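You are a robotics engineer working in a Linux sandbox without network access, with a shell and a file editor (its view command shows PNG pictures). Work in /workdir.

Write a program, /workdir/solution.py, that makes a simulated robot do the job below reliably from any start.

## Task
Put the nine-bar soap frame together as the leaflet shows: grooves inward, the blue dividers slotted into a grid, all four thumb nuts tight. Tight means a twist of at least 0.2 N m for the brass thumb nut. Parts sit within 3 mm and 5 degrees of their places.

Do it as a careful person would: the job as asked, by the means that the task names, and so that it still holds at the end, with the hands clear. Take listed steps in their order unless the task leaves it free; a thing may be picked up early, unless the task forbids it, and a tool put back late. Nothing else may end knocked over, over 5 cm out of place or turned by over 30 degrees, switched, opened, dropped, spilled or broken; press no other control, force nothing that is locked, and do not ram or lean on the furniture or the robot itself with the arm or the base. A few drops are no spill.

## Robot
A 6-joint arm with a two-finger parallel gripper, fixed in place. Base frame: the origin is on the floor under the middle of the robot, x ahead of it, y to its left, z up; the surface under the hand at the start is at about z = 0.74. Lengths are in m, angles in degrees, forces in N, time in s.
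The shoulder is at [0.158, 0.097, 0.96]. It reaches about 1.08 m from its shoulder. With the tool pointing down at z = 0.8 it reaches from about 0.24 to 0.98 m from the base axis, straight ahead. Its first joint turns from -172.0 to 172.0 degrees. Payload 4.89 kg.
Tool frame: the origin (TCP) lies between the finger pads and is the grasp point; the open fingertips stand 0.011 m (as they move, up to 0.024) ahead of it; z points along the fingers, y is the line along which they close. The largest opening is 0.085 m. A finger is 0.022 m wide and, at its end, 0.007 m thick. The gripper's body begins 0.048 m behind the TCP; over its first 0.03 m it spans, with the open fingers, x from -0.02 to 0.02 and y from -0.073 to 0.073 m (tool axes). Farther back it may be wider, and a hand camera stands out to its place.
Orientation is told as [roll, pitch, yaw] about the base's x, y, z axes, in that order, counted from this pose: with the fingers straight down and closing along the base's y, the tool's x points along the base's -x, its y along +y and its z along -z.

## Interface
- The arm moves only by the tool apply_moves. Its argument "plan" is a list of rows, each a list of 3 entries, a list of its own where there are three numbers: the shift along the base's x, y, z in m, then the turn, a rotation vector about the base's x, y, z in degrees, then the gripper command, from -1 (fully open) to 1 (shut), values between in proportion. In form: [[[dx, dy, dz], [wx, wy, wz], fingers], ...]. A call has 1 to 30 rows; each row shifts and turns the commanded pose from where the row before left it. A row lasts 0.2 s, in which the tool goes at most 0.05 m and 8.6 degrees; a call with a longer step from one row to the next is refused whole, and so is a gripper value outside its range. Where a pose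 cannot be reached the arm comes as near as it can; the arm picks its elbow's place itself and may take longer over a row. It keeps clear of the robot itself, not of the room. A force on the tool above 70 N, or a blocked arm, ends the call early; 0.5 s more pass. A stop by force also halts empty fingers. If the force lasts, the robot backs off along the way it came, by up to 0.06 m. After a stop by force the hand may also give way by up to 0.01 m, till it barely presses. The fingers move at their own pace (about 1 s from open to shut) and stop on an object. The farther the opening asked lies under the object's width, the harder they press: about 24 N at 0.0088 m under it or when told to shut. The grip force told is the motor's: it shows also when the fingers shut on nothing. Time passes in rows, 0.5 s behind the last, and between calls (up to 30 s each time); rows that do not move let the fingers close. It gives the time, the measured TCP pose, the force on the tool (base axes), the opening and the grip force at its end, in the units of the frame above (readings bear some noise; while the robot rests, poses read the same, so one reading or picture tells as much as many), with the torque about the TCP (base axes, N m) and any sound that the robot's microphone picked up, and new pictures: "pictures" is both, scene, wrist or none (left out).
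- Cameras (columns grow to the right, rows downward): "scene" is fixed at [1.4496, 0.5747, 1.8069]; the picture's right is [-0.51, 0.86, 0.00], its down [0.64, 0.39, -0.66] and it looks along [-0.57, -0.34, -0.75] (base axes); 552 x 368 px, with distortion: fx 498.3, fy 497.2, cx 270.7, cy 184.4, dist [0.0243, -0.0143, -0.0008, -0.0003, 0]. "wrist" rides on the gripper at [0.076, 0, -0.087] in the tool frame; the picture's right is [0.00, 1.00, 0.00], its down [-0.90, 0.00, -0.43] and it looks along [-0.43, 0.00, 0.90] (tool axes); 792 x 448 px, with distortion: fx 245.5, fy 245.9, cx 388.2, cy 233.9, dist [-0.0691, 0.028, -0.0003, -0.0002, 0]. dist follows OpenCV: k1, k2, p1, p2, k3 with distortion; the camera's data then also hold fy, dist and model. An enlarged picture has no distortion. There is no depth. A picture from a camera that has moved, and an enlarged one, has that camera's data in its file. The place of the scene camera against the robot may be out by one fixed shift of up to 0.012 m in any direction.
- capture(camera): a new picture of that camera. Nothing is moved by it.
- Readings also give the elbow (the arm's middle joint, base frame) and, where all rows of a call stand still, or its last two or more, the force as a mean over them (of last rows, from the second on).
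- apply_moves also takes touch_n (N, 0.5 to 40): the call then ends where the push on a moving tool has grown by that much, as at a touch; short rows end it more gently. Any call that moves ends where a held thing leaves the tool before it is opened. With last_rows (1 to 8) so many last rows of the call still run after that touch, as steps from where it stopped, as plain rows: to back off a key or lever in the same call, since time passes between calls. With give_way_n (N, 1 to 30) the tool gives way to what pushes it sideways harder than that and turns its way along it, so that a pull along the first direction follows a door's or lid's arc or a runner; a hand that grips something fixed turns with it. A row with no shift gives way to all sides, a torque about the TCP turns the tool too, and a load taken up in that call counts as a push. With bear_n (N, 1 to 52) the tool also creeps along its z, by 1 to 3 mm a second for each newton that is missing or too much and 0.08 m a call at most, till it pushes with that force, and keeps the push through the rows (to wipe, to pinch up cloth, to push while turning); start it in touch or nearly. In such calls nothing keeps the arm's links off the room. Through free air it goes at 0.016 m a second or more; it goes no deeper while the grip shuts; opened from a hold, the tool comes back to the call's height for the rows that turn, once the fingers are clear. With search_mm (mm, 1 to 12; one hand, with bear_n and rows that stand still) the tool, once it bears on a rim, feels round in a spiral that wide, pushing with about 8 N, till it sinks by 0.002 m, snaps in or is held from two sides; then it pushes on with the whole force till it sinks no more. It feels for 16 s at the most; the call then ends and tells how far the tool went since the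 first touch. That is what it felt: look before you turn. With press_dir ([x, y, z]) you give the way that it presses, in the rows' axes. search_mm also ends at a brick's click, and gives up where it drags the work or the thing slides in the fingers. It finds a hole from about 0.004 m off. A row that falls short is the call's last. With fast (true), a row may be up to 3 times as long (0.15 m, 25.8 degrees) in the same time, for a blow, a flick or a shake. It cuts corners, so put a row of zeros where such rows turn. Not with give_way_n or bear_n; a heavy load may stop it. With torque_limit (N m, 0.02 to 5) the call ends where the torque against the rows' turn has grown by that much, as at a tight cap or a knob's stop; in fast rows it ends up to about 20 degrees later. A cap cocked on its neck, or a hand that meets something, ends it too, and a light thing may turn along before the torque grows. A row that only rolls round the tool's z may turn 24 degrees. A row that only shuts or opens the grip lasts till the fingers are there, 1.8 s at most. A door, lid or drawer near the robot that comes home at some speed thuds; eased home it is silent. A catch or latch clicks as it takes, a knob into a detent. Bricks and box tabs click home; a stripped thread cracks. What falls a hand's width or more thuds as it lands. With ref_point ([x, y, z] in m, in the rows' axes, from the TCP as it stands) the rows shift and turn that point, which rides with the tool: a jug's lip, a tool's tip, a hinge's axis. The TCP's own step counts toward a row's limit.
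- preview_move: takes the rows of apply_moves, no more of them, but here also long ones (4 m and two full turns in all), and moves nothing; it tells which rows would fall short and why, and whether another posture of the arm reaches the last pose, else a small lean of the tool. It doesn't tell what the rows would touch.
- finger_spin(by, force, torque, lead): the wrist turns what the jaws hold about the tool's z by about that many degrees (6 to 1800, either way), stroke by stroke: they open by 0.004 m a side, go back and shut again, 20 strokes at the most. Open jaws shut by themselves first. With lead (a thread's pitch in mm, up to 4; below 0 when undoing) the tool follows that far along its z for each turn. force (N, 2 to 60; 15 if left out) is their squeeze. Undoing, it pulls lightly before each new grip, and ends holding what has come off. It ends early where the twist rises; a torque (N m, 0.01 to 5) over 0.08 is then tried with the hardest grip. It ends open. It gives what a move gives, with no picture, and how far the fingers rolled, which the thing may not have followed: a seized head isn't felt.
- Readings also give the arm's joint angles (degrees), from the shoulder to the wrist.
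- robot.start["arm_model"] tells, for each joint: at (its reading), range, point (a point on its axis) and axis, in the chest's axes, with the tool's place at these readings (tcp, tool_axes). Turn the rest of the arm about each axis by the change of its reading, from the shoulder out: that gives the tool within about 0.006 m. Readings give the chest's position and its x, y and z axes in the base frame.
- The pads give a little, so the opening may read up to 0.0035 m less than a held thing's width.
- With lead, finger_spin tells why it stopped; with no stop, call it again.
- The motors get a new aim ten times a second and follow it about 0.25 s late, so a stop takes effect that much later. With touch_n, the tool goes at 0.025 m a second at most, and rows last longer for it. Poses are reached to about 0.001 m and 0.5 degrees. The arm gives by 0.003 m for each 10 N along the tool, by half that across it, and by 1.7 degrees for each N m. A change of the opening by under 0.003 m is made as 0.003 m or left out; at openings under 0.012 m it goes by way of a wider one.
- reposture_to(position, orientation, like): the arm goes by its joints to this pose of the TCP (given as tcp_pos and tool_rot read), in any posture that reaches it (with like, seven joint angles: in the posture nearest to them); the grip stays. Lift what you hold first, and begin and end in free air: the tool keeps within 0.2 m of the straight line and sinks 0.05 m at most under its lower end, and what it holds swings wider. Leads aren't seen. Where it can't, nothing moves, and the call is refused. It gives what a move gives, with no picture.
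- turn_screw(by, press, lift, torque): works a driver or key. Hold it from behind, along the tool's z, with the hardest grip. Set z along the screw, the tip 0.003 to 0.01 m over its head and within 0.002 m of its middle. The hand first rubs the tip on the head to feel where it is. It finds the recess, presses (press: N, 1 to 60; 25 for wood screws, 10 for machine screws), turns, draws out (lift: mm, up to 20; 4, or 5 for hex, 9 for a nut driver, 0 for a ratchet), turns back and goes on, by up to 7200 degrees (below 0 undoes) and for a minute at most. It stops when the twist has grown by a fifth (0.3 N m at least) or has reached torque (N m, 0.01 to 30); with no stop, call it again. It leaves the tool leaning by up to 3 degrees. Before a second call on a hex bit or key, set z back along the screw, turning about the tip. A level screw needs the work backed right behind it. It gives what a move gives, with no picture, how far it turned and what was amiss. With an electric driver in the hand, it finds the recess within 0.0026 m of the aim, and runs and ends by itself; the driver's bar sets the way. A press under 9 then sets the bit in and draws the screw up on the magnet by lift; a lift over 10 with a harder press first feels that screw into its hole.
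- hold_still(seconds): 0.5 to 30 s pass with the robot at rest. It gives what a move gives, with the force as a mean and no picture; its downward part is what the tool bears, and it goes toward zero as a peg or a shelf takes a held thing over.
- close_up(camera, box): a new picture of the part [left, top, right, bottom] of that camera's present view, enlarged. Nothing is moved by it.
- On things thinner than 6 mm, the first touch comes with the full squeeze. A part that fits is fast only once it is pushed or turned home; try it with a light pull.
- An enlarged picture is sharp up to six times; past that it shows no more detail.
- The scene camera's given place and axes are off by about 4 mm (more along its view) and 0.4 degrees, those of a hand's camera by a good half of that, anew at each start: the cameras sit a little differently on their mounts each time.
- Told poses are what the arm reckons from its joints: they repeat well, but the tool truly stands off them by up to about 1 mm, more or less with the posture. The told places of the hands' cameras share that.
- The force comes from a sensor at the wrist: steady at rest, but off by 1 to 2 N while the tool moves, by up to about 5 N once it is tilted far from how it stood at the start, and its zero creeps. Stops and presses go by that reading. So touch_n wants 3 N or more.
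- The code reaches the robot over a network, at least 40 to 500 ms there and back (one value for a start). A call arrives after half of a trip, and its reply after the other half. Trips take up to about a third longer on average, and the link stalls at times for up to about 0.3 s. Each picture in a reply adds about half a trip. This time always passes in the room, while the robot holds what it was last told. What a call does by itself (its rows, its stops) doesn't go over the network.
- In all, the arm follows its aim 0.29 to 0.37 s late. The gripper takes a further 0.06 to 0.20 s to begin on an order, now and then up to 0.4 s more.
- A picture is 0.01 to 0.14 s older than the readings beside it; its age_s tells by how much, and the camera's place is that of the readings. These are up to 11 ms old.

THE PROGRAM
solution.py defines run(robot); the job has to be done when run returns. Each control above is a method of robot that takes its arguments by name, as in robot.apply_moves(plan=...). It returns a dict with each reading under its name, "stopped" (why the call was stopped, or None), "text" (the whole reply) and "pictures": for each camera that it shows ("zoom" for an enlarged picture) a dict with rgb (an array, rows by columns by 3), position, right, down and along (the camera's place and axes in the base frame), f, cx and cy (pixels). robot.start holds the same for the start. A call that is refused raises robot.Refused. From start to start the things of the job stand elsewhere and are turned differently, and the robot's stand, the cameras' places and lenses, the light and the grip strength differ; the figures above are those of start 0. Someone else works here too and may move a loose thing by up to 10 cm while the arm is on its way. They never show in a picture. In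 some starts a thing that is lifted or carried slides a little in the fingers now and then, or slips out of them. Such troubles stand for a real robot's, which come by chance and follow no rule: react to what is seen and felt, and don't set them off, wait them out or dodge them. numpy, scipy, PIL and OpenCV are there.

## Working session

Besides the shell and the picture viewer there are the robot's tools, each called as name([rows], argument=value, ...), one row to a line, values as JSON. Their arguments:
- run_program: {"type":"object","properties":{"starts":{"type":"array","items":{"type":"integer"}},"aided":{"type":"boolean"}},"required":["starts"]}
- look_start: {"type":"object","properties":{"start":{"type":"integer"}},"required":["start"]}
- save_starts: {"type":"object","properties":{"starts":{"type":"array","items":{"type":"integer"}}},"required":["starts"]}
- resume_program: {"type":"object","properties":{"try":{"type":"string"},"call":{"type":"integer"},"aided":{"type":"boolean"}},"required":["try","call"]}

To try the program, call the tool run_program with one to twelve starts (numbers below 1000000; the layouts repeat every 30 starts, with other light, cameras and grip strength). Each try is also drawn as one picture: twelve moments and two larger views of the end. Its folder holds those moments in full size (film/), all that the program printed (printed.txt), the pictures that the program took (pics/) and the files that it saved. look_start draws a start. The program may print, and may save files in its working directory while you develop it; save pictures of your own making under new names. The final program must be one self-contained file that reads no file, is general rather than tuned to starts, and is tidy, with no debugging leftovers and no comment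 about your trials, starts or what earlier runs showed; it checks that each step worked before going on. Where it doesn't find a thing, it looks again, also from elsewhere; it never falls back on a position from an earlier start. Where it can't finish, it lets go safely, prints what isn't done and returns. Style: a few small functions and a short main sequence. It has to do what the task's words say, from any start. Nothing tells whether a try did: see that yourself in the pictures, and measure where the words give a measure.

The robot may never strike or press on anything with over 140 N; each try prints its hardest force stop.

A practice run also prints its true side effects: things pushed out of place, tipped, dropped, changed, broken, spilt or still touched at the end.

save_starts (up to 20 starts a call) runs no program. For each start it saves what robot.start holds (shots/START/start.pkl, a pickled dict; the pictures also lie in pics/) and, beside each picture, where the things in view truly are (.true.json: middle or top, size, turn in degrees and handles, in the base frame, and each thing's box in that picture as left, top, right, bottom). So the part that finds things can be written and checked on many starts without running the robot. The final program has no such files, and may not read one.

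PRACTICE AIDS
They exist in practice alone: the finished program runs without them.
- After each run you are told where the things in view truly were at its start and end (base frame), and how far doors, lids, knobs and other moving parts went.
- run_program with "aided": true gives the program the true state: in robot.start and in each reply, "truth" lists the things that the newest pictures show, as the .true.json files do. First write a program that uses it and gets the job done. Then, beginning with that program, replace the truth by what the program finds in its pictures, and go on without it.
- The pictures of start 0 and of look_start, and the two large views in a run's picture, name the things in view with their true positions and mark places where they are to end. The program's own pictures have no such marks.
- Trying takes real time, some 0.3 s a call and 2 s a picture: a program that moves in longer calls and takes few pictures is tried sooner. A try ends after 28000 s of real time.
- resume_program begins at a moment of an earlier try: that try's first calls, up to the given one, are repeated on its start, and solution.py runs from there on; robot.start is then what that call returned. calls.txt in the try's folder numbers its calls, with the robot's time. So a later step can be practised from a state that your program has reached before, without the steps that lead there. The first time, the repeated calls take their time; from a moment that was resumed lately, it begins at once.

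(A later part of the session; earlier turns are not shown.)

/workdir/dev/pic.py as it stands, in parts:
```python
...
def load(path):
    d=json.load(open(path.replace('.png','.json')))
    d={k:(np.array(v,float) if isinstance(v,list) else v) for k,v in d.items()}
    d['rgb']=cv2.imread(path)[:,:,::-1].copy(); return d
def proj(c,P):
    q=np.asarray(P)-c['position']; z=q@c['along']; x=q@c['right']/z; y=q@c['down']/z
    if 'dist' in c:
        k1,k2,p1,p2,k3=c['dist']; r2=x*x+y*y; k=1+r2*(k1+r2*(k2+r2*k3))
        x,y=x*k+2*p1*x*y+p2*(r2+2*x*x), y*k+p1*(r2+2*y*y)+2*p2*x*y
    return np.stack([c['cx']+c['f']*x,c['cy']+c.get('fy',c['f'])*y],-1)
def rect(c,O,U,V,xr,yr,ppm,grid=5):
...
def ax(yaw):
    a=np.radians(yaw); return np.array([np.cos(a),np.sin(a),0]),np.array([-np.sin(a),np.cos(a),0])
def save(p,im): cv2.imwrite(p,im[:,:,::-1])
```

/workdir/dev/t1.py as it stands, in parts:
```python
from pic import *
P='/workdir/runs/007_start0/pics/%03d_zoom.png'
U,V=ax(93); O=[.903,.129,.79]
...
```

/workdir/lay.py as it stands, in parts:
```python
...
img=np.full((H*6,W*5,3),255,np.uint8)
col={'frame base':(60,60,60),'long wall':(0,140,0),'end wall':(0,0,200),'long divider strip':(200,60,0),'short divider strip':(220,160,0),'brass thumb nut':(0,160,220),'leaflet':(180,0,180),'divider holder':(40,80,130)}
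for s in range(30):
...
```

View /workdir/pics/m.png

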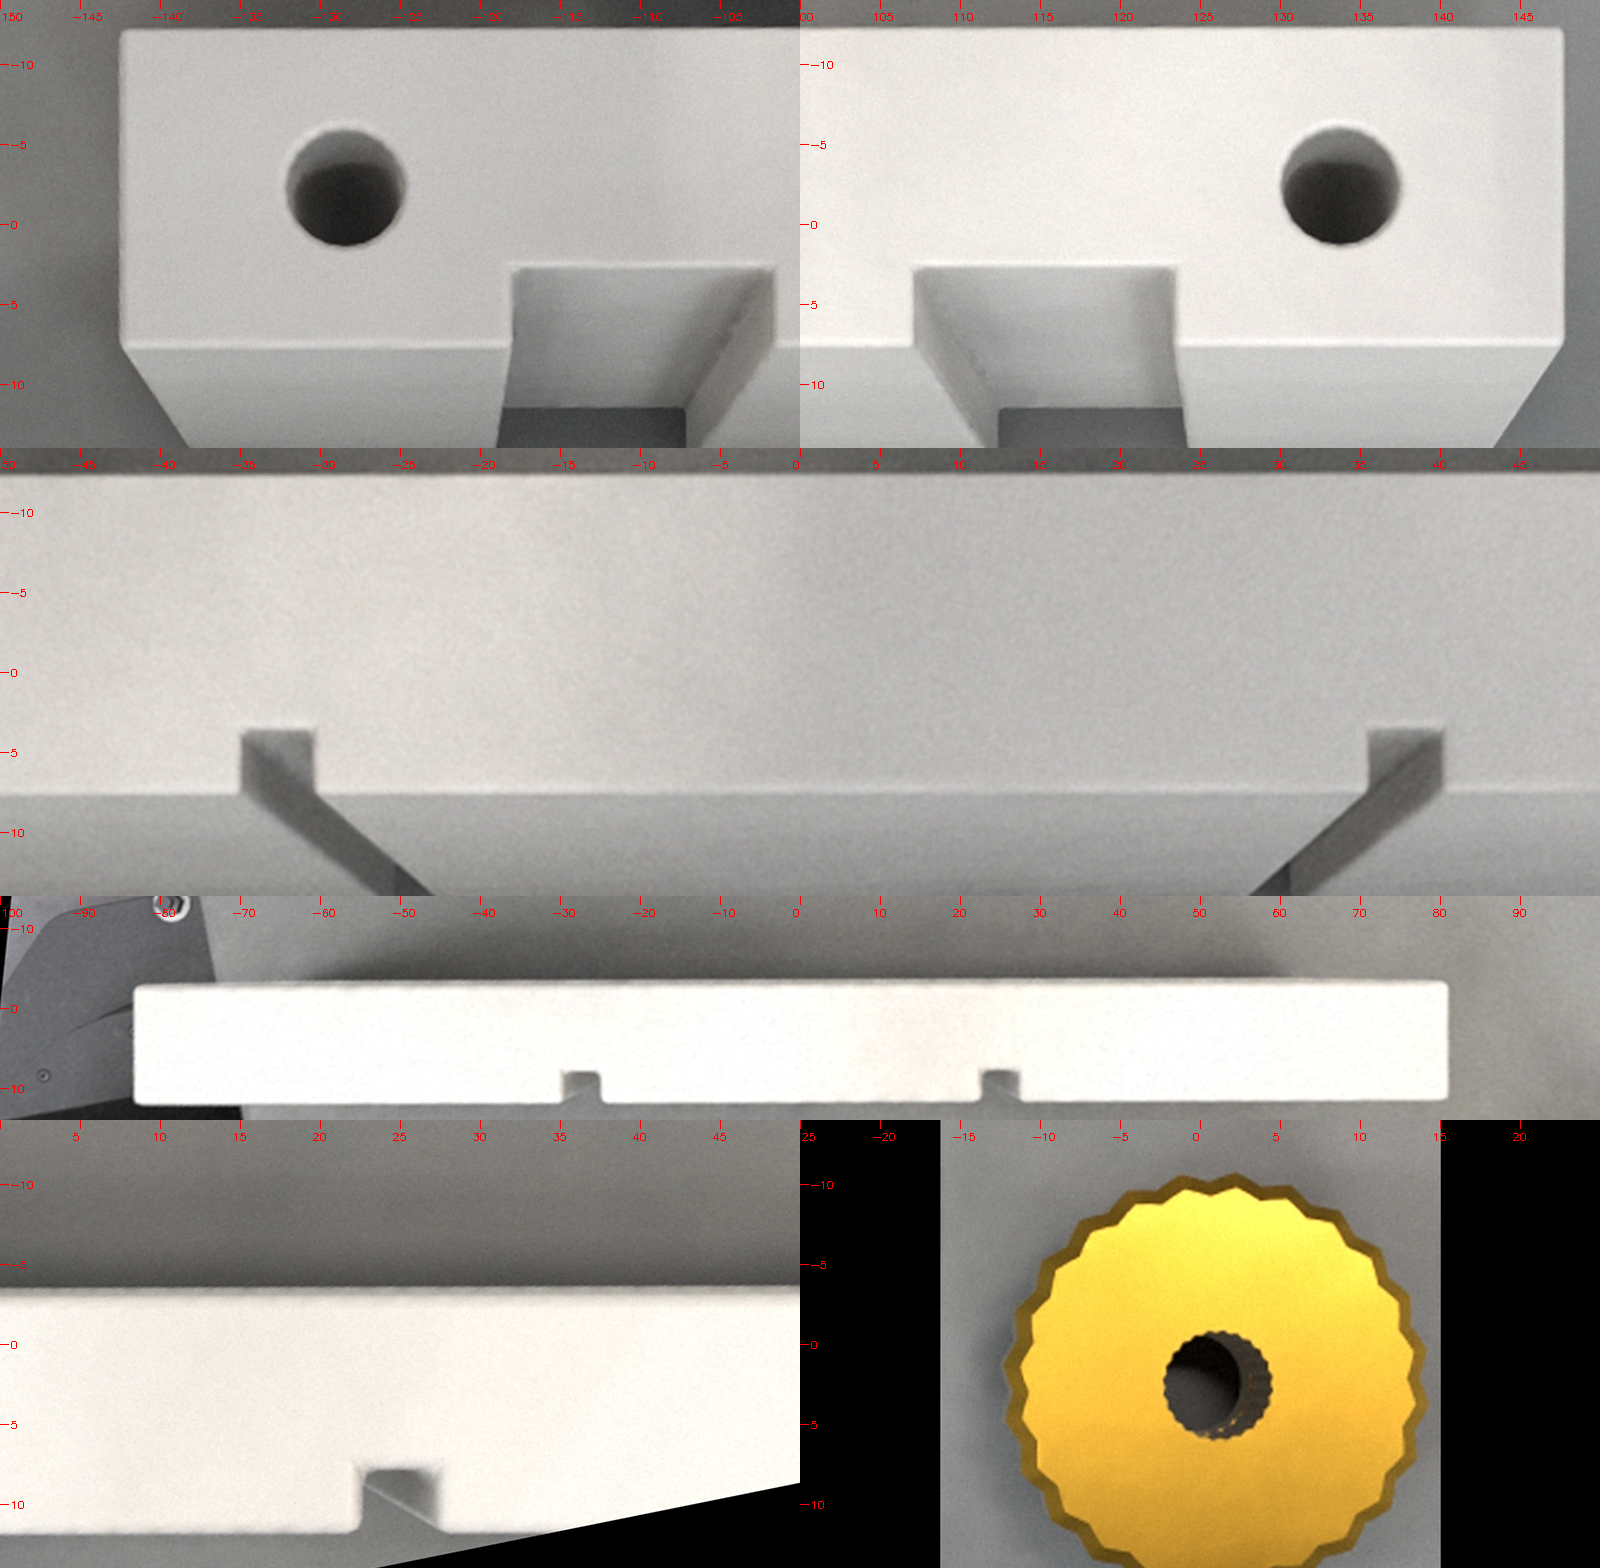

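```bash
cd /workdir
cat > dev/p1_geom.py <<'E'
"""Assembles the nine-bar soap frame: long walls, end walls, dividers, thumb nuts.

Every part is found by fitting its known edges to camera pictures. Poses are 4x4 matrices in the
robot's base frame; a part's own frame lies in the middle of its top face, x along its length and
y toward its grooves.
"""
from dataclasses import dataclass
from itertools import product

import cv2
import numpy as np
from scipy.ndimage import gaussian_filter1d, map_coordinates
from scipy.spatial.transform import Rotation

MM = 0.001
TABLE_Z = 0.74
UP = np.array([0.0, 0.0, 1.0])


# ---------------------------------------------------------------- poses

def pose(position=(0, 0, 0), turn=(0, 0, 0)):
    """The pose with this position and this rotation vector in degrees."""
    matrix = np.eye(4)
    matrix[:3, :3] = Rotation.from_rotvec(turn, degrees=True).as_matrix()
    matrix[:3, 3] = position
    return matrix


def level(x, y, z, yaw=0.0):
    return pose((x, y, z), (0, 0, yaw))


def shifted(matrix, by):
    return pose(by) @ matrix


def place_of(matrix):
    return matrix[:3, 3]


def turn_of(matrix):
    return Rotation.from_matrix(matrix[:3, :3]).as_rotvec(degrees=True)


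def yaw_of(matrix):
    return np.degrees(np.arctan2(matrix[1, 0], matrix[0, 0]))


def tilt_of(matrix):
    return np.degrees(np.arccos(np.clip(abs(matrix[2, 2]), 0, 1)))


def carry(matrix, points):
    return np.asarray(points) @ matrix[:3, :3].T + matrix[:3, 3]


def inverse(matrix):
    return np.linalg.inv(matrix)


def unit(vectors):
    return vectors / (np.linalg.norm(vectors, axis=-1, keepdims=True) + 1e-12)


def dot(a, b):
    return np.sum(a * b, axis=-1)


def wrapped(angle, period=360.0):
    return (angle + period / 2) % period - period / 2


@dataclass
class Box:
    """A solid block: the pose of its middle and its half sizes."""
    pose: np.ndarray
    half: np.ndarray

    def distance(self, points):
        beyond = np.abs(carry(inverse(self.pose), points)) - self.half
        return np.linalg.norm(np.maximum(beyond, 0), axis=-1) + np.minimum(beyond.max(axis=-1), 0)

    def hides(self, eye, points):
        """Which of the points lie behind the block, seen from the eye."""
        back = inverse(self.pose)
        start = carry(back, eye)
        ray = carry(back, points) - start + 1e-12
        ends = np.stack([(-self.half - start) / ray, (self.half - start) / ray])
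        enter, leave = ends.min(axis=0).max(axis=-1), ends.max(axis=0).min(axis=-1)
        return (enter < leave) & (leave > 0) & (enter < 1 - 4 * MM / np.linalg.norm(ray, axis=-1))


def block(frame, xs, ys, zs):
    """The block that spans these ranges, in mm, along the axes of the frame."""
    spans = np.array([xs, ys, zs]) * MM
    return Box(frame @ pose(spans.mean(axis=1)), np.abs(spans[:, 1] - spans[:, 0]) / 2)


E
cat > dev/p2_shapes.py <<'E'
# ---------------------------------------------------------------- the parts of the kit (mm)

STUDS = [(x, y) for x in (-131, 131) for y in (-88, 88)]
BASE_THICKNESS, STUD_HEIGHT = 10, 68
WHITE, BLUE, BRASS = (0.33, 0.34, 0.33), (-0.25, 0.25, 1.0), (0.8, 0.5, -1.0)


def edge(a, b, rounding=0.0, face=UP, spacing=3.0):
    """Sample rows [point, direction, outward, face normal, rounding] of the edge from a to b.

    The face lies to the left of the edge, seen along its normal from outside.
    """
    a, b = np.array(a, float), np.array(b, float)
    count = max(3, int(np.linalg.norm(b - a) / spacing))
    along = unit(b - a)
    points = a + np.linspace(0, 1, count + 2)[1:-1, None] * (b - a)
    rest = np.concatenate([along, np.cross(along, face), face, [rounding * MM]])
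    return np.hstack([points * MM, np.tile(rest, (count, 1))])


def outline(corners, rounding=0.0, z=0.0):
    """The edges of a level face with these corners, given anticlockwise."""
    return np.vstack([edge((*a, z), (*b, z), rounding) for a, b in zip(corners, corners[1:] + corners[:1])])


def circle(x, y, radius, z=0.0, hole=False, count=16):
    angles = np.linspace(0, 2 * np.pi, count, endpoint=False)
    spokes = np.stack([np.cos(angles), np.sin(angles), 0 * angles], axis=1)
    outward = -spokes if hole else spokes
    return np.hstack([((x, y, z) + radius * spokes) * MM, np.cross(UP, outward), outward,
                      np.tile([*UP, 0], (count, 1))])


def rectangle(left, right, width):
    return [(left, -width / 2), (right, -width / 2), (right, width / 2), (left, width / 2)]


def grooved(length, width, grooves):
    """The corners of a wall's top, with grooves (middle, width, depth) in its +y side."""
    corners = rectangle(-length / 2, length / 2, width)
    for middle, wide, deep in sorted(grooves + [(-m, w, d) for m, w, d in grooves], reverse=True):
        corners[-1:-1] = [(middle + wide / 2, width / 2), (middle + wide / 2, width / 2 - deep),
                          (middle - wide / 2, width / 2 - deep), (middle - wide / 2, width / 2)]
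    return corners


@dataclass(eq=False)
class Shape:
    """A kind of part; colour weighs the channels so that it is brighter than what borders it."""
    name: str
    size: tuple
    colour: tuple
    edges: np.ndarray
    rest_z: float


BASE = Shape("frame base", (290, 200, BASE_THICKNESS), tuple(-c for c in WHITE),
             outline(rectangle(-145, 145, 200), 1.0), TABLE_Z + BASE_THICKNESS * MM)
LONG_WALL = Shape("long wall", (290, 20, 50), WHITE,
                  np.vstack([outline(grooved(290, 20, [(112.5, 16.5, 5), (35, 4.6, 4)]), 0.4),
                             circle(-131, 0, 3.75, hole=True), circle(131, 0, 3.75, hole=True)]),
                  TABLE_Z + 50 * MM)
END_WALL = Shape("end wall", (164, 15, 50), WHITE, outline(grooved(164, 15, [(26, 4.6, 4)]), 0.4),
                 TABLE_Z + 50 * MM)
LONG_DIVIDER = Shape("long divider", (216, 3, 64), BLUE,
                     np.vstack([outline(rectangle(a, b, 3), 0.2) for a, b in ((-106, -39), (-31, 31), (39, 106))]),
                     TABLE_Z + 72 * MM)
SHORT_DIVIDER = Shape("short divider", (162, 3, 64), BLUE, outline(rectangle(-79, 79, 3), 0.2), TABLE_Z + 72 * MM)
NUT = Shape("thumb nut", (26, 26, 16), BRASS,
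            np.vstack([circle(0, 0, 11.8, count=32), circle(0, 0, 3.3, hole=True, count=24)]), TABLE_Z + 16 * MM)


@dataclass(eq=False)
class Part:
    shape: Shape
    pose: np.ndarray

    def box(self):
        length, width, height = self.shape.size
        return block(self.pose, (-length / 2, length / 2), (-width / 2, width / 2), (-height, 0))


E
cat > dev/p3_vision.py <<'E'
# ---------------------------------------------------------------- fitting edges to pictures

class View:
    """A picture with its camera; mount is the correction of the camera's told pose."""

    def __init__(self, picture, mount=None, blockers=()):
        self.image = np.asarray(picture["rgb"], np.float32)
        self.told = np.eye(4)
        self.told[:3, :3] = Rotation.from_matrix(
            np.column_stack([picture[axis] for axis in ("right", "down", "along")])).as_matrix()
        self.told[:3, 3] = picture["position"]
        self.mount = np.eye(4) if mount is None else mount
        self.focal = np.array([picture["f"], picture.get("fy", picture["f"])])
        self.centre = np.array([picture["cx"], picture["cy"]])
        self.lens = picture.get("dist", np.zeros(5))
        self.blockers = list(blockers)

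    @property
    def pose(self):
        return self.told @ self.mount

    def pixels(self, points):
        local = carry(inverse(self.pose), points)
        depth = np.maximum(local[..., 2], 1e-3)
        x, y = np.clip(local[..., 0] / depth, -3, 3), np.clip(local[..., 1] / depth, -3, 3)
        k1, k2, p1, p2, k3 = self.lens
        r2 = x * x + y * y
        inner = np.minimum(r2, 3.5)
        gain = 1 + inner * (k1 + inner * (k2 + inner * k3))
        bent = np.stack([x * gain + 2 * p1 * x * y + p2 * (r2 + 2 * x * x),
                         y * gain + 2 * p2 * x * y + p1 * (r2 + 2 * y * y)], axis=-1)
        return self.centre + self.focal * bent

    def shows(self, points, others=()):
        pixels = self.pixels(points)
        shown = np.all((pixels > 3) & (pixels < np.array(self.image.shape[1::-1]) - 4), axis=-1)
        for box in [*self.blockers, *others]:
            shown &= ~box.hides(place_of(self.pose), points)
        return shown


def seen_edges(view, part, others):
    """The part's edge samples in this view: points in its frame, pixels, and pixels per m outward."""
    points, along, outward, face, rounding = np.split(part.shape.edges, [3, 6, 9, 12], axis=1)
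    ray = unit(carry(inverse(part.pose), place_of(view.pose)) - points)
    across = unit(np.cross(along, ray))
    flank = dot(ray, outward) > 0
    points = points - rounding * (outward + face) + rounding * np.where(flank[:, None], unit(outward + face), across)
    placed = carry(part.pose, points)
    keep = view.shows(placed, others) & (dot(ray, face) > 0.15)
    if part.shape is BASE:
        keep &= ~flank
    pixels = view.pixels(placed)
    tangent = unit(view.pixels(carry(part.pose, points + 0.1 * MM * along)) - pixels)
    step = (view.pixels(carry(part.pose, points + 0.1 * MM * across)) - pixels) / (0.1 * MM)
    step -= dot(step, tangent)[:, None] * tangent
    return points[keep], pixels[keep], step[keep]


def edge_profiles(view, colour, pixels, normals, reach):
    """Offsets up to reach pixels across each edge sample, and how steeply the colour falls there."""
    offsets = np.arange(-np.ceil(reach) - 1, np.ceil(reach) + 1.1, 0.5)
    grey = view.image @ np.float32(colour)
    line = pixels[:, None] + offsets[:, None] * normals[:, None]
    aside = normals[:, None, ::-1] * (1, -1)
    values = np.mean([map_coordinates(grey, (line + k * aside).T[::-1], order=1, mode="nearest").T
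                      for k in (-1, 0, 1)], axis=0)
    return offsets, -2 * gaussian_filter1d(values, 1.6, axis=1, order=1, mode="nearest")


def find_edges(view, part, others, reach):
    """Where the picture has the part's edges, searched within reach (m) of where they should be."""
    points, pixels, step = seen_edges(view, part, others)
    if len(points) == 0:
        return points, pixels, step, np.zeros(0)
    normals, span = unit(step), np.maximum(np.linalg.norm(step, axis=1) * reach, 1.5)[:, None]
    offsets, fall = edge_profiles(view, part.shape.colour, pixels, normals, span.max())
    left, middle, right = fall[:, :-2], fall[:, 1:-1], fall[:, 2:]
    peaks = (middle >= left) & (middle > right) & (np.abs(offsets[1:-1]) <= span)
    merit = np.where(peaks, np.sqrt(np.maximum(middle, 0)) * (1 - 0.6 * (offsets[1:-1] / span) ** 2), 0)
    rows, best = np.arange(len(points)), merit.argmax(axis=1)
    left, middle, right = left[rows, best], middle[rows, best], right[rows, best]
    offset = offsets[best + 1] + 0.25 * (left - right) / np.minimum(left - 2 * middle + right, -1e-6)
    trust = np.where(merit[rows, best] > 0, np.clip((middle - 1.5) / 5, 0, 1), 0)
    return points, pixels + np.clip(offset, -span[:, 0], span[:, 0])[:, None] * normals, step, trust


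def nudge(change):
    """The small pose given as three shifts in mm and three turns in degrees."""
    return pose(change[:3] * MM, change[3:])


def change_of(matrix):
    return np.concatenate([place_of(matrix) / MM, turn_of(matrix)])


def edge_equations(view, part, others, reach):
    """Misfits in mm, their weights, and their slopes for a nudge of the part and of the camera."""
    points, found, step, trust = find_edges(view, part, others, reach)
    placed, gauge = carry(part.pose, points), step / (dot(step, step)[:, None] * MM)
    pixels = view.pixels(placed)
    misfit = dot(found - pixels, gauge)
    slope = np.stack([dot(view.pixels(placed + 0.01 * MM * axis) - pixels, gauge) / 0.01 for axis in np.eye(3)], axis=1)
    slopes = []
    for frame in (part.pose, view.pose):
        local = slope @ frame[:3, :3]
        slopes.append(np.hstack([local, np.radians(np.cross(carry(inverse(frame), placed) / MM, local))]))
    pixel_size = np.linalg.norm(gauge, axis=1)
    limit = np.maximum(reach / MM, 1.2 * pixel_size)
    weight = trust * np.maximum(1 - (misfit / limit) ** 2, 0) ** 2
    return misfit, weight, 1 / (0.3 ** 2 + pixel_size ** 2), slopes[0], -slopes[1]


def fit(views, parts, spread, reach=2 * MM, others=(), calibrate=False):
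    """Moves the parts, as one rigid body, onto their edges in the views.

    spread tells how far (mm and degrees, about the first part's axes) they may lie from their present
    pose. With calibrate the camera's mount is fitted too. Returns the share of edge samples that match.
    """
    start, mount = parts[0].pose, views[0].mount
    prior = 1 / np.concatenate([spread, [3, 3, 3, 0.4, 0.4, 0.4] if calibrate else [1e-4] * 6]) ** 2
    for now in np.geomspace(reach, 0.5 * MM, 6)[[0, 0, 1, 2, 3, 4, 5, 5]]:
        normal = np.diag(prior)
        pull = -prior * np.concatenate([change_of(inverse(start) @ parts[0].pose),
                                        change_of(inverse(mount) @ views[0].mount)])
        weights = []
        for view, part in product(views, parts):
            hiding = [*others, *(other.box() for other in parts if other is not part)]
            misfit, weight, sharpness, of_part, of_camera = edge_equations(view, part, hiding, now)
            slopes = np.hstack([of_part @ adjoint(inverse(part.pose) @ parts[0].pose), of_camera])
            normal += slopes.T @ (slopes * (weight * sharpness)[:, None])
            pull += slopes.T @ (misfit * weight * sharpness)
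            weights.append(weight)
        change = np.linalg.solve(normal, pull)
        motion = parts[0].pose @ nudge(change[:6]) @ inverse(parts[0].pose)
        for part in parts:
            part.pose = motion @ part.pose
        for view in views if calibrate else ():
            view.mount = view.mount @ nudge(change[6:])
    weights = np.concatenate(weights)
    return np.sum(weights > 0.2) / max(len(weights), 20)


def adjoint(matrix):
    """Tells a nudge about one frame as a nudge about another; matrix is the first seen from the second."""
    rotation = matrix[:3, :3]
    lever = np.radians(np.cross(place_of(matrix) / MM, rotation.T).T)
    return np.block([[rotation, lever], [np.zeros((3, 3)), rotation]])


E
cat > dev/lib.py <<'E'
import glob,os
_d=os.path.dirname(os.path.abspath(__file__))
exec(''.join(open(f).read() for f in sorted(glob.glob(_d+'/p[0-9]*.py'))))
from pic import load,save,rect,ax
def overlay(view,parts,others=(),sc=2,reach=0.7*MM):
    im=cv2.resize(view.image.astype(np.uint8),None,fx=sc,fy=sc,interpolation=cv2.INTER_CUBIC)
    for p in parts:
        oth=[*others,*(o.box() for o in parts if o is not p)]
        _,px,_=seen_edges(view,p,oth)
        if len(px)==0: continue
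        m,w,*_=edge_equations(view,p,oth,reach)
        for q,ww in zip(px,w):
            cv2.circle(im,tuple(np.round(((q+.5)*sc-.5)*16).astype(int)),20,(0,255,0) if ww>.2 else (255,0,0),-1,cv2.LINE_AA,4)
    return im
def show(T): return '%s yaw %.2f rp %s'%(np.round(place_of(T)*1000,2),yaw_of(T),np.round(turn_of(level(0,0,0,-yaw_of(T))@T)[:2],2))
E
cat > dev/t2.py <<'E'
from lib import *
np.set_printoptions(precision=2,suppress=True,linewidth=200)
P='/workdir/runs/005_start0/pics/%03d_%s.png'
for name,L in (('full',[(12,'wrist'),(17,'wrist'),(21,'wrist'),(23,'wrist'),(3,'wrist')]),('zoom',[(13,'zoom'),(15,'zoom'),(18,'zoom'),(24,'zoom')])):
    vs=[View(load(P%a)) for a in L]
    b=Part(BASE,level(.694,.068,.75,177))
    s=fit(vs,[b],[5,5,.01,.01,.01,2],reach=6*MM,calibrate=True)
    s=fit(vs,[b],[5,5,.01,.01,.01,2],reach=2*MM,calibrate=True)
    print(name,s,show(b.pose),change_of(vs[0].mount))
    for v in vs:
        c=Part(BASE,b.pose.copy()); s=fit([v],[c],[5,5,5,1,1,2]); m,w,*_=edge_equations(v,c,(),.5*MM)
        print('   ',round(s,2),change_of(inverse(b.pose)@c.pose),np.sqrt(np.sum(m*m*w)/w.sum()),np.sum(m*w)/w.sum())
M=vs[0].mount
np.save('mount0.npy',M)
P7='/workdir/runs/007_start0/pics/%03d_zoom.png'
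for i,(x,y) in zip((16,19,22,24),((-1,-1),(-1,1),(1,1),(1,-1))):
    v=View(load(P7%i),M); c=Part(BASE,b.pose.copy()); s=fit([v],[c],[5,5,.01,.01,.01,.01]); print(i,s,change_of(inverse(b.pose)@c.pose))
for i in (5,7,9,12):
    v=View(load(P7%i),M); c=Part(LONG_WALL,level(.903,.129,.79,93)); s=fit([v],[c],[5,5,2,.01,.1,1]); print(i,s,show(c.pose))
save('/workdir/pics/m.png',np.vstack([overlay(vs[2],[b]),overlay(v,[c])]))
E
cd dev; python3 t2.py
```

```text
full 0.8985695708712613 [693.    69.63 750.  ] yaw 176.82 rp [-0. -0.] [-2.24 -5.21  4.83 -0.31  0.22  0.03]
    0.9 [-0.04  0.04 -0.12 -0.15 -0.04 -0.04] 0.21531049714230738 0.005743542094156902
    0.88 [-0.05 -0.01  0.59  0.21 -0.21  0.07] 0.21908074229265442 -0.002162255445505101
    0.98 [-0.05 -0.   -0.02 -0.02  0.01 -0.04] 0.16820588668232117 -9.905877950499662e-05
    0.9 [ 0.25  0.06 -0.04 -0.12  0.12  0.03] 0.19152409189511302 -0.002678594993524969
    0.89 [-0.14  0.05 -0.3   0.15  0.04 -0.03] 0.35270137970684723 0.002547996882710806
zoom 0.8934356351236147 [692.81  69.74 750.  ] yaw 176.39 rp [-0. -0.] [-0.85 -6.11  4.7  -0.34 -0.17  0.34]
    0.85 [-0.03 -0.04  0.17 -0.04  0.18 -0.02] 0.05620777764900865 0.00019802548813632073
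    0.92 [ 0.28  0.15 -0.02  0.06  0.07 -0.03] 0.1478949936146633 -0.0002747977520742589
    0.9 [-0.05  0.01  0.22  0.04 -0.05  0.03] 0.11249529886633369 -0.003983981821269124
    0.91 [-0.15  0.02 -0.13 -0.   -0.08  0.01] 0.09957504003143257 -0.003512988826035943
16 1.0 [ 0.79 -1.7   0.    0.    0.    0.  ]
19 1.0 [-0.53 -1.84 -0.   -0.   -0.   -0.  ]
22 0.8484848484848485 [-0.77  0.09 -0.   -0.   -0.    0.  ]
24 0.8 [ 0.64  0.39 -0.    0.    0.    0.  ]
5 1.0 [902.92 130.62 785.07] yaw 92.61 rp [ 0.   -0.03]
7 1.0 [902.35 130.55 784.61] yaw 92.53 rp [-0. -0.]
9 1.0 [901.29 130.63 784.58] yaw 92.55 rp [-0.    0.03]
12 0.9808429118773946 [902.24 130.08 784.8 ] yaw 92.57 rp [-0.   -0.01]
```

```bash
cd /workdir/dev; cat > t2.py <<'E'
from lib import *
np.set_printoptions(precision=2,suppress=True,linewidth=200)
P='/workdir/runs/005_start0/pics/%03d_%s.png'
P7='/workdir/runs/007_start0/pics/%03d_zoom.png'
vs=[View(load(P%a)) for a in [(12,'wrist'),(17,'wrist'),(21,'wrist'),(23,'wrist'),(3,'wrist'),(13,'zoom'),(15,'zoom'),(18,'zoom'),(24,'zoom')]]+[View(load(P7%i)) for i in (14,16,19,22,24,12)]
for z in (.752,.754,.755,.756):
    b=Part(BASE,level(.694,.068,z,177))
    for v in vs: v.mount=np.eye(4)
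    s=fit(vs,[b],[5,5,.0001,.0001,.0001,2],reach=6*MM,calibrate=True)
    s=fit(vs,[b],[5,5,.0001,.0001,.0001,2],reach=2*MM,calibrate=True)
    M=vs[0].mount
    print(z,s,show(b.pose),change_of(M))
    for i in (7,12):
        v=View(load(P7%i),M); c=Part(LONG_WALL,level(.903,.129,.79,93)); s=fit([v],[c],[5,5,2,.01,.1,1],reach=4*MM); print('  ',i,s,show(c.pose))
    v=View(load(P7%48),M); c=Part(END_WALL,level(.422,-.074,.79,11)); s=fit([v],[c],[5,5,2,.01,.1,1],reach=4*MM); print('  end',s,show(c.pose))
    if z==.755: np.save('mount0.npy',M); np.save('base0.npy',b.pose)
for v in vs:
    c=Part(BASE,b.pose.copy()); s=fit([v],[c],[5,5,5,.001,.001,2]); m,w,*_=edge_equations(v,c,(),.5*MM)
    print('   ',round(s,2),change_of(inverse(b.pose)@c.pose),np.sqrt(np.sum(m*m*w)/w.sum()),np.sum(m*w)/w.sum())
E
python3 t2.py
```

```text
0.752 0.8882575757575758 [693.09  69.67 752.  ] yaw 176.81 rp [-0. -0.] [-2.54 -5.09  2.91 -0.38  0.22  0.06]
   7 1.0 [902.62 129.74 786.63] yaw 92.89 rp [-0. -0.]
   12 0.9808429118773946 [902.54 129.92 786.91] yaw 92.92 rp [-0.   -0.08]
  end 0.9923664122137404 [421.94 -72.59 786.44] yaw 10.85 rp [ 0.   -0.01]
0.754 0.8882575757575758 [693.1   69.67 754.  ] yaw 176.81 rp [-0. -0.] [-2.54 -4.22  1.1  -0.38  0.22  0.06]
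   7 1.0 [902.64 129.74 788.57] yaw 92.89 rp [-0. -0.]
   12 0.9846743295019157 [902.55 129.92 788.88] yaw 92.92 rp [-0.   -0.08]
  end 0.9923664122137404 [421.94 -72.58 788.3 ] yaw 10.85 rp [0. 0.]
0.755 0.8882575757575758 [693.1   69.66 755.  ] yaw 176.81 rp [-0. -0.] [-2.54 -3.79  0.2  -0.38  0.22  0.06]
   7 1.0 [902.65 129.74 789.53] yaw 92.89 rp [-0. -0.]
   12 0.9885057471264368 [902.56 129.92 789.86] yaw 92.92 rp [-0.   -0.08]
  end 0.9923664122137404 [421.94 -72.57 789.25] yaw 10.85 rp [0. 0.]
0.756 0.8882575757575758 [693.1   69.66 756.  ] yaw 176.81 rp [-0. -0.] [-2.55 -3.36 -0.7  -0.38  0.22  0.06]
   7 1.0 [902.66 129.74 790.5 ] yaw 92.89 rp [-0. -0.]
   12 0.9885057471264368 [902.57 129.92 790.85] yaw 92.92 rp [-0.   -0.08]
  end 0.9923664122137404 [421.94 -72.57 790.21] yaw 10.85 rp [0.   0.01]
    0.9 [ 0.32  0.3  -0.18 -0.    0.   -0.07] 0.22045947503155308 0.007298122874609909
    0.86 [-0.09  0.42  0.44  0.   -0.    0.04] 0.23264451740540543 -0.010361305329253858
    0.98 [ 0.24  0.3  -0.19 -0.    0.   -0.07] 0.17222280619344452 0.006512115654888225
    0.9 [ 0.47 -0.23 -0.12 -0.    0.   -0.  ] 0.19831684661867688 -0.008092913045734281
    0.89 [ 0.01  0.43 -0.32  0.    0.   -0.05] 0.3531820078825259 0.0014459000622718372
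    0.85 [-0.2  -0.4   0.17 -0.    0.   -0.  ] 0.08486797261473358 0.007068783033206839
    0.92 [ 0.11 -0.14  0.16 -0.    0.   -0.03] 0.1602585254234842 0.003989227326421394
    0.9 [ 0.44 -0.03  0.65  0.   -0.    0.02] 0.15561504467756598 -0.01186347151349488
    0.91 [0.03 0.09 0.19 0.   0.   0.01] 0.11419284760409534 -0.0042678631921432165
    0.99 [-0.25 -0.17 -0.01 -0.    0.   -0.02] 0.11161756215364568 0.013942207897241612
    1.0 [ 0.1   0.07 -0.02 -0.    0.    0.  ] 0.013515997956157832 1.0030046165582357e-05
    1.0 [ 0.02 -0.11 -0.01 -0.   -0.   -0.02] 0.022316567006720932 -3.44162468697196e-05
    0.7 [-2.22  2.64  0.08  0.   -0.   -1.24] 0.1809008498632195 0.012042874800911157
    0.8 [-0.07  0.14 -0.01  0.    0.    0.02] 0.02519765968366422 -7.641607436144045e-05
    0.99 [-0.29 -0.18 -0.35 -0.   -0.    0.  ] 0.04440036205969868 -2.8598656467469122e-05
```

```bash
cd /workdir/dev; cat > t3.py <<'E'
from lib import *
np.set_printoptions(precision=2,suppress=True,linewidth=200)
P='/workdir/runs/005_start0/pics/%03d_%s.png'
P7='/workdir/runs/007_start0/pics/%03d_zoom.png'
M=np.load('mount0.npy');B=np.load('base0.npy')
for off in (0,-.5,.5):
  print('off',off)
  for grp in ([(12,'wrist'),(13,'zoom'),(15,'zoom')],[(17,'wrist'),(18,'zoom')],[(23,'wrist'),(24,'zoom')]):
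    for a in grp:
        v=View(load(P%a),M); v.centre=v.centre+off
        c=Part(BASE,B.copy()); s=fit([v],[c],[5,5,5,.001,.001,2]); print('   ',a,change_of(inverse(B)@c.pose),place_of(v.told)*1000)
print(open('/workdir/runs/005_start0/pics/013_zoom.json').read())
print(open('/workdir/runs/005_start0/pics/015_zoom.json').read())
print(open('/workdir/runs/005_start0/pics/012_wrist.json').read())
E
python3 t3.py
```

```text
off 0
    (12, 'wrist') [ 0.32  0.3  -0.18 -0.    0.   -0.07] [ 604.2   70.2 1036.1]
    (13, 'zoom') [-0.19 -0.4   0.17 -0.    0.   -0.  ] [ 604.2   70.2 1036.3]
    (15, 'zoom') [ 0.11 -0.14  0.16 -0.    0.   -0.03] [ 604.2   70.2 1036.3]
    (17, 'wrist') [-0.09  0.42  0.43  0.   -0.    0.04] [ 740.1   -5.3 1017.3]
    (18, 'zoom') [ 0.44 -0.04  0.65  0.   -0.    0.02] [ 740.    -5.3 1017.3]
    (23, 'wrist') [ 0.46 -0.23 -0.12 -0.    0.   -0.  ] [ 659.4  146.1 1017.6]
    (24, 'zoom') [0.02 0.09 0.19 0.   0.   0.01] [ 659.4  146.1 1017.6]
off -0.5
    (12, 'wrist') [-0.18 -0.34  0.17 -0.    0.   -0.03] [ 604.2   70.2 1036.1]
    (13, 'zoom') [-0.4  -0.72  0.31 -0.    0.    0.01] [ 604.2   70.2 1036.3]
    (15, 'zoom') [-0.37 -0.79  0.55 -0.    0.    0.01] [ 604.2   70.2 1036.3]
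    (17, 'wrist') [ 0.54 -0.01  0.85  0.   -0.    0.04] [ 740.1   -5.3 1017.3]
    (18, 'zoom') [ 0.89 -0.36  0.94  0.   -0.    0.03] [ 740.    -5.3 1017.3]
    (23, 'wrist') [-0.11  0.21  0.24  0.    0.    0.01] [ 659.4  146.1 1017.6]
    (24, 'zoom') [-0.4   0.42  0.47  0.    0.    0.01] [ 659.4  146.1 1017.6]
off 0.5
    (12, 'wrist') [ 0.84  0.94 -0.54 -0.   -0.   -0.11] [ 604.2   70.2 1036.1]
    (13, 'zoom') [ 0.01 -0.08  0.04 -0.    0.   -0.02] [ 604.2   70.2 1036.3]
    (15, 'zoom') [ 0.59  0.51 -0.23 -0.    0.   -0.07] [ 604.2   70.2 1036.3]
    (17, 'wrist') [-0.73  0.85 -0.01  0.   -0.    0.04] [ 740.1   -5.3 1017.3]
    (18, 'zoom') [-0.01  0.29  0.35  0.   -0.    0.02] [ 740.    -5.3 1017.3]
    (23, 'wrist') [ 1.04 -0.67 -0.48 -0.    0.   -0.02] [ 659.4  146.1 1017.6]
    (24, 'zoom') [ 0.45 -0.24 -0.09 -0.    0.    0.  ] [ 659.4  146.1 1017.6]
{"position": [0.6042, 0.0702, 1.0363], "right": [-0.0086, 1.0, 0.0013], "down": [0.9038, 0.0073, 0.4281], "along": [0.4281, 0.0048, -0.9038], "f": 466.4, "cx": 380.3, "cy": 422.7, "age_s": 0.036}
{"position": [0.6042, 0.0702, 1.0363], "right": [-0.0086, 1.0, 0.0013], "down": [0.9037, 0.0073, 0.4281], "along": [0.4281, 0.0048, -0.9038], "f": 235.7, "cx": 390.2, "cy": 233.4, "age_s": 0.022}
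{"position": [0.6042, 0.0702, 1.0361], "right": [-0.0085, 1.0, 0.0013], "down": [0.9038, 0.0072, 0.4279], "along": [0.4279, 0.0048, -0.9039], "f": 245.5, "cx": 388.2, "cy": 233.9, "fy": 245.9, "dist": [-0.0691, 0.028, -0.0003, -0.0002, 0], "model": "radial", "age_s": 0.023}
```

```bash
cd /workdir/dev; sed -i 's/self.centre = np.array(\[picture\["cx"\], picture\["cy"\]\])/self.centre = np.array([picture["cx"], picture["cy"]]) - 0.5/' p3_vision.py; sed -i 's/BASE_THICKNESS, STUD_HEIGHT = 10, 68/BASE_THICKNESS, STUD_HEIGHT = 16, 62/' p2_shapes.py
cat >> lib.py <<'E'
def rectv(v,T,axes,xr,yr,ppm,grid=5):
    xs=np.arange(xr[0],xr[1],1/ppm); ys=np.arange(yr[0],yr[1],1/ppm)
    P=carry(T,xs[None,:,None]*np.array(axes[0])/1000+ys[:,None,None]*np.array(axes[1])/1000)
    uv=v.pixels(P).astype(np.float32)
    im=cv2.remap(v.image.astype(np.uint8),uv[...,0],uv[...,1],cv2.INTER_CUBIC)
    for x in range(int(np.ceil(xr[0]/grid))*grid,int(xr[1]),grid):
        u=int(round((x-xr[0])*ppm)); cv2.line(im,(u,0),(u,8),(255,0,0),1); cv2.putText(im,str(x),(u-8,20),0,.35,(255,0,0),1)
    for y in range(int(np.ceil(yr[0]/grid))*grid,int(yr[1]),grid):
        u=int(round((y-yr[0])*ppm)); cv2.line(im,(0,u),(8,u),(255,0,0),1); cv2.putText(im,str(y),(10,u+4),0,.35,(255,0,0),1)
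    return im
np.set_printoptions(precision=2,suppress=True,linewidth=200)
E
cat > t2.py <<'E'
from lib import *
P='/workdir/runs/005_start0/pics/%03d_%s.png'
P7='/workdir/runs/007_start0/pics/%03d_zoom.png'
vs=[View(load(P%a)) for a in [(13,'zoom'),(15,'zoom'),(18,'zoom'),(24,'zoom')]]+[View(load(P7%i)) for i in (14,16,19,24,12)]
b=Part(BASE,level(.694,.068,.756,177))
s=fit(vs,[b],[5,5,.0001,.0001,.0001,2],reach=6*MM,calibrate=True)
s=fit(vs,[b],[5,5,.0001,.0001,.0001,2],reach=2*MM,calibrate=True)
M=vs[0].mount; np.save('mount0.npy',M); np.save('base0.npy',b.pose)
print(s,show(b.pose),change_of(M))
for v in vs:
    c=Part(BASE,b.pose.copy()); s=fit([v],[c],[5,5,5,.001,.001,2]); m,w,*_=edge_equations(v,c,(),.5*MM)
    print('   ',round(s,2),change_of(inverse(b.pose)@c.pose),np.sqrt(np.sum(m*m*w)/w.sum()),np.sum(m*w)/w.sum())
for i in (7,12):
    v=View(load(P7%i),M); c=Part(LONG_WALL,level(.903,.129,.79,93)); s=fit([v],[c],[5,5,2,.01,.1,1],reach=4*MM); print('  ',i,s,show(c.pose))
V=lambda i:View(load(P7%i),M)
L=Part(LONG_DIVIDER,level(.485,.083,.812,-94)); print(fit([V(37),V(39),V(36)],[L],[3,3,1,.01,.1,1],reach=3*MM),show(L.pose))
S=Part(SHORT_DIVIDER,level(.384,.091,.812,-94)); print(fit([V(44),View(load(P%(31,'zoom')),M)],[S],[3,3,1,.01,.1,1],reach=3*MM),show(S.pose))
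a=rectv(V(39),L.pose@pose((0,.0015,0)),([1,0,0],[0,0,-1]),(-115,115),(-8,70),7,10)
b2=rectv(V(44),S.pose@pose((0,-.0015,0)),([1,0,0],[0,0,-1]),(-115,115),(-8,70),7,10)
c=rectv(V(37),L.pose,([1,0,0],[0,1,0]),(-115,115),(-10,10),7,10)
N=Part(NUT,level(.743,.214,.756)); print(fit([V(30)],[N],[3,3,3,.01,.01,.01],reach=3*MM),show(N.pose))
d=rectv(V(32),N.pose,([0,1,0],[0,0,-1]),(-25,25),(-15,25),10)
e=rectv(V(26),b.pose@pose((-.131,-.088,0)),([0,1,0],[0,0,-1]),(-15,15),(-70,10),5)
f=rectv(V(37),b.pose@pose((.145,0,0)),([0,1,0],[0,0,-1]),(-110,-14),(-10,30),10)
save('/workdir/pics/m.png',np.vstack([a,b2,c,np.hstack([d,e,f])]))
E
python3 t2.py
```

```text
0.9154135338345865 [692.93  69.71 756.  ] yaw 176.80 rp [-0. -0.] [-1.73 -3.05 -0.47 -0.2  -0.03  0.  ]
    0.85 [-0.04 -0.01  0.04  0.    0.   -0.05] 0.05927891561735105 0.0016908368416068966
    0.92 [ 0.09 -0.08  0.09  0.    0.   -0.03] 0.1557024338940178 -0.00600498626469785
    0.9 [ 0.01  0.1   0.19  0.   -0.   -0.01] 0.10979837421598396 -0.011247768678200487
    0.91 [ 0.16  0.02 -0.2  -0.   -0.   -0.02] 0.11090146512133356 -0.004655692095113361
    0.99 [-0.19 -0.05  0.03  0.    0.   -0.01] 0.08218407425968402 0.0020160299948194086
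    1.0 [ 0.13  0.01 -0.01 -0.    0.   -0.02] 0.012504139675691608 -5.265427269282186e-07
    1.0 [-0.03 -0.18 -0.01 -0.   -0.   -0.04] 0.022646409051674764 -3.614454934564873e-05
    0.8 [-0.01  0.26 -0.02  0.    0.   -0.02] 0.024839364655668033 -0.00010947284017224614
    0.99 [-0.24 -0.12  0.24 -0.    0.   -0.02] 0.04495856290699148 0.00013451945807329172
   7 1.0 [902.66 129.94 790.32] yaw 92.90 rp [-0.  0.]
   12 0.9923371647509579 [902.55 129.87 790.59] yaw 92.94 rp [-0. -0.]
0.9050279329608939 [483.36  83.26 811.92] yaw -94.08 rp [-0. -0.]
0.740909090909091 [384.18  90.91 811.86] yaw -94.01 rp [0.   0.01]
1.0 [741.36 214.74 758.94] yaw -0.00 rp [-0. -0.]
```

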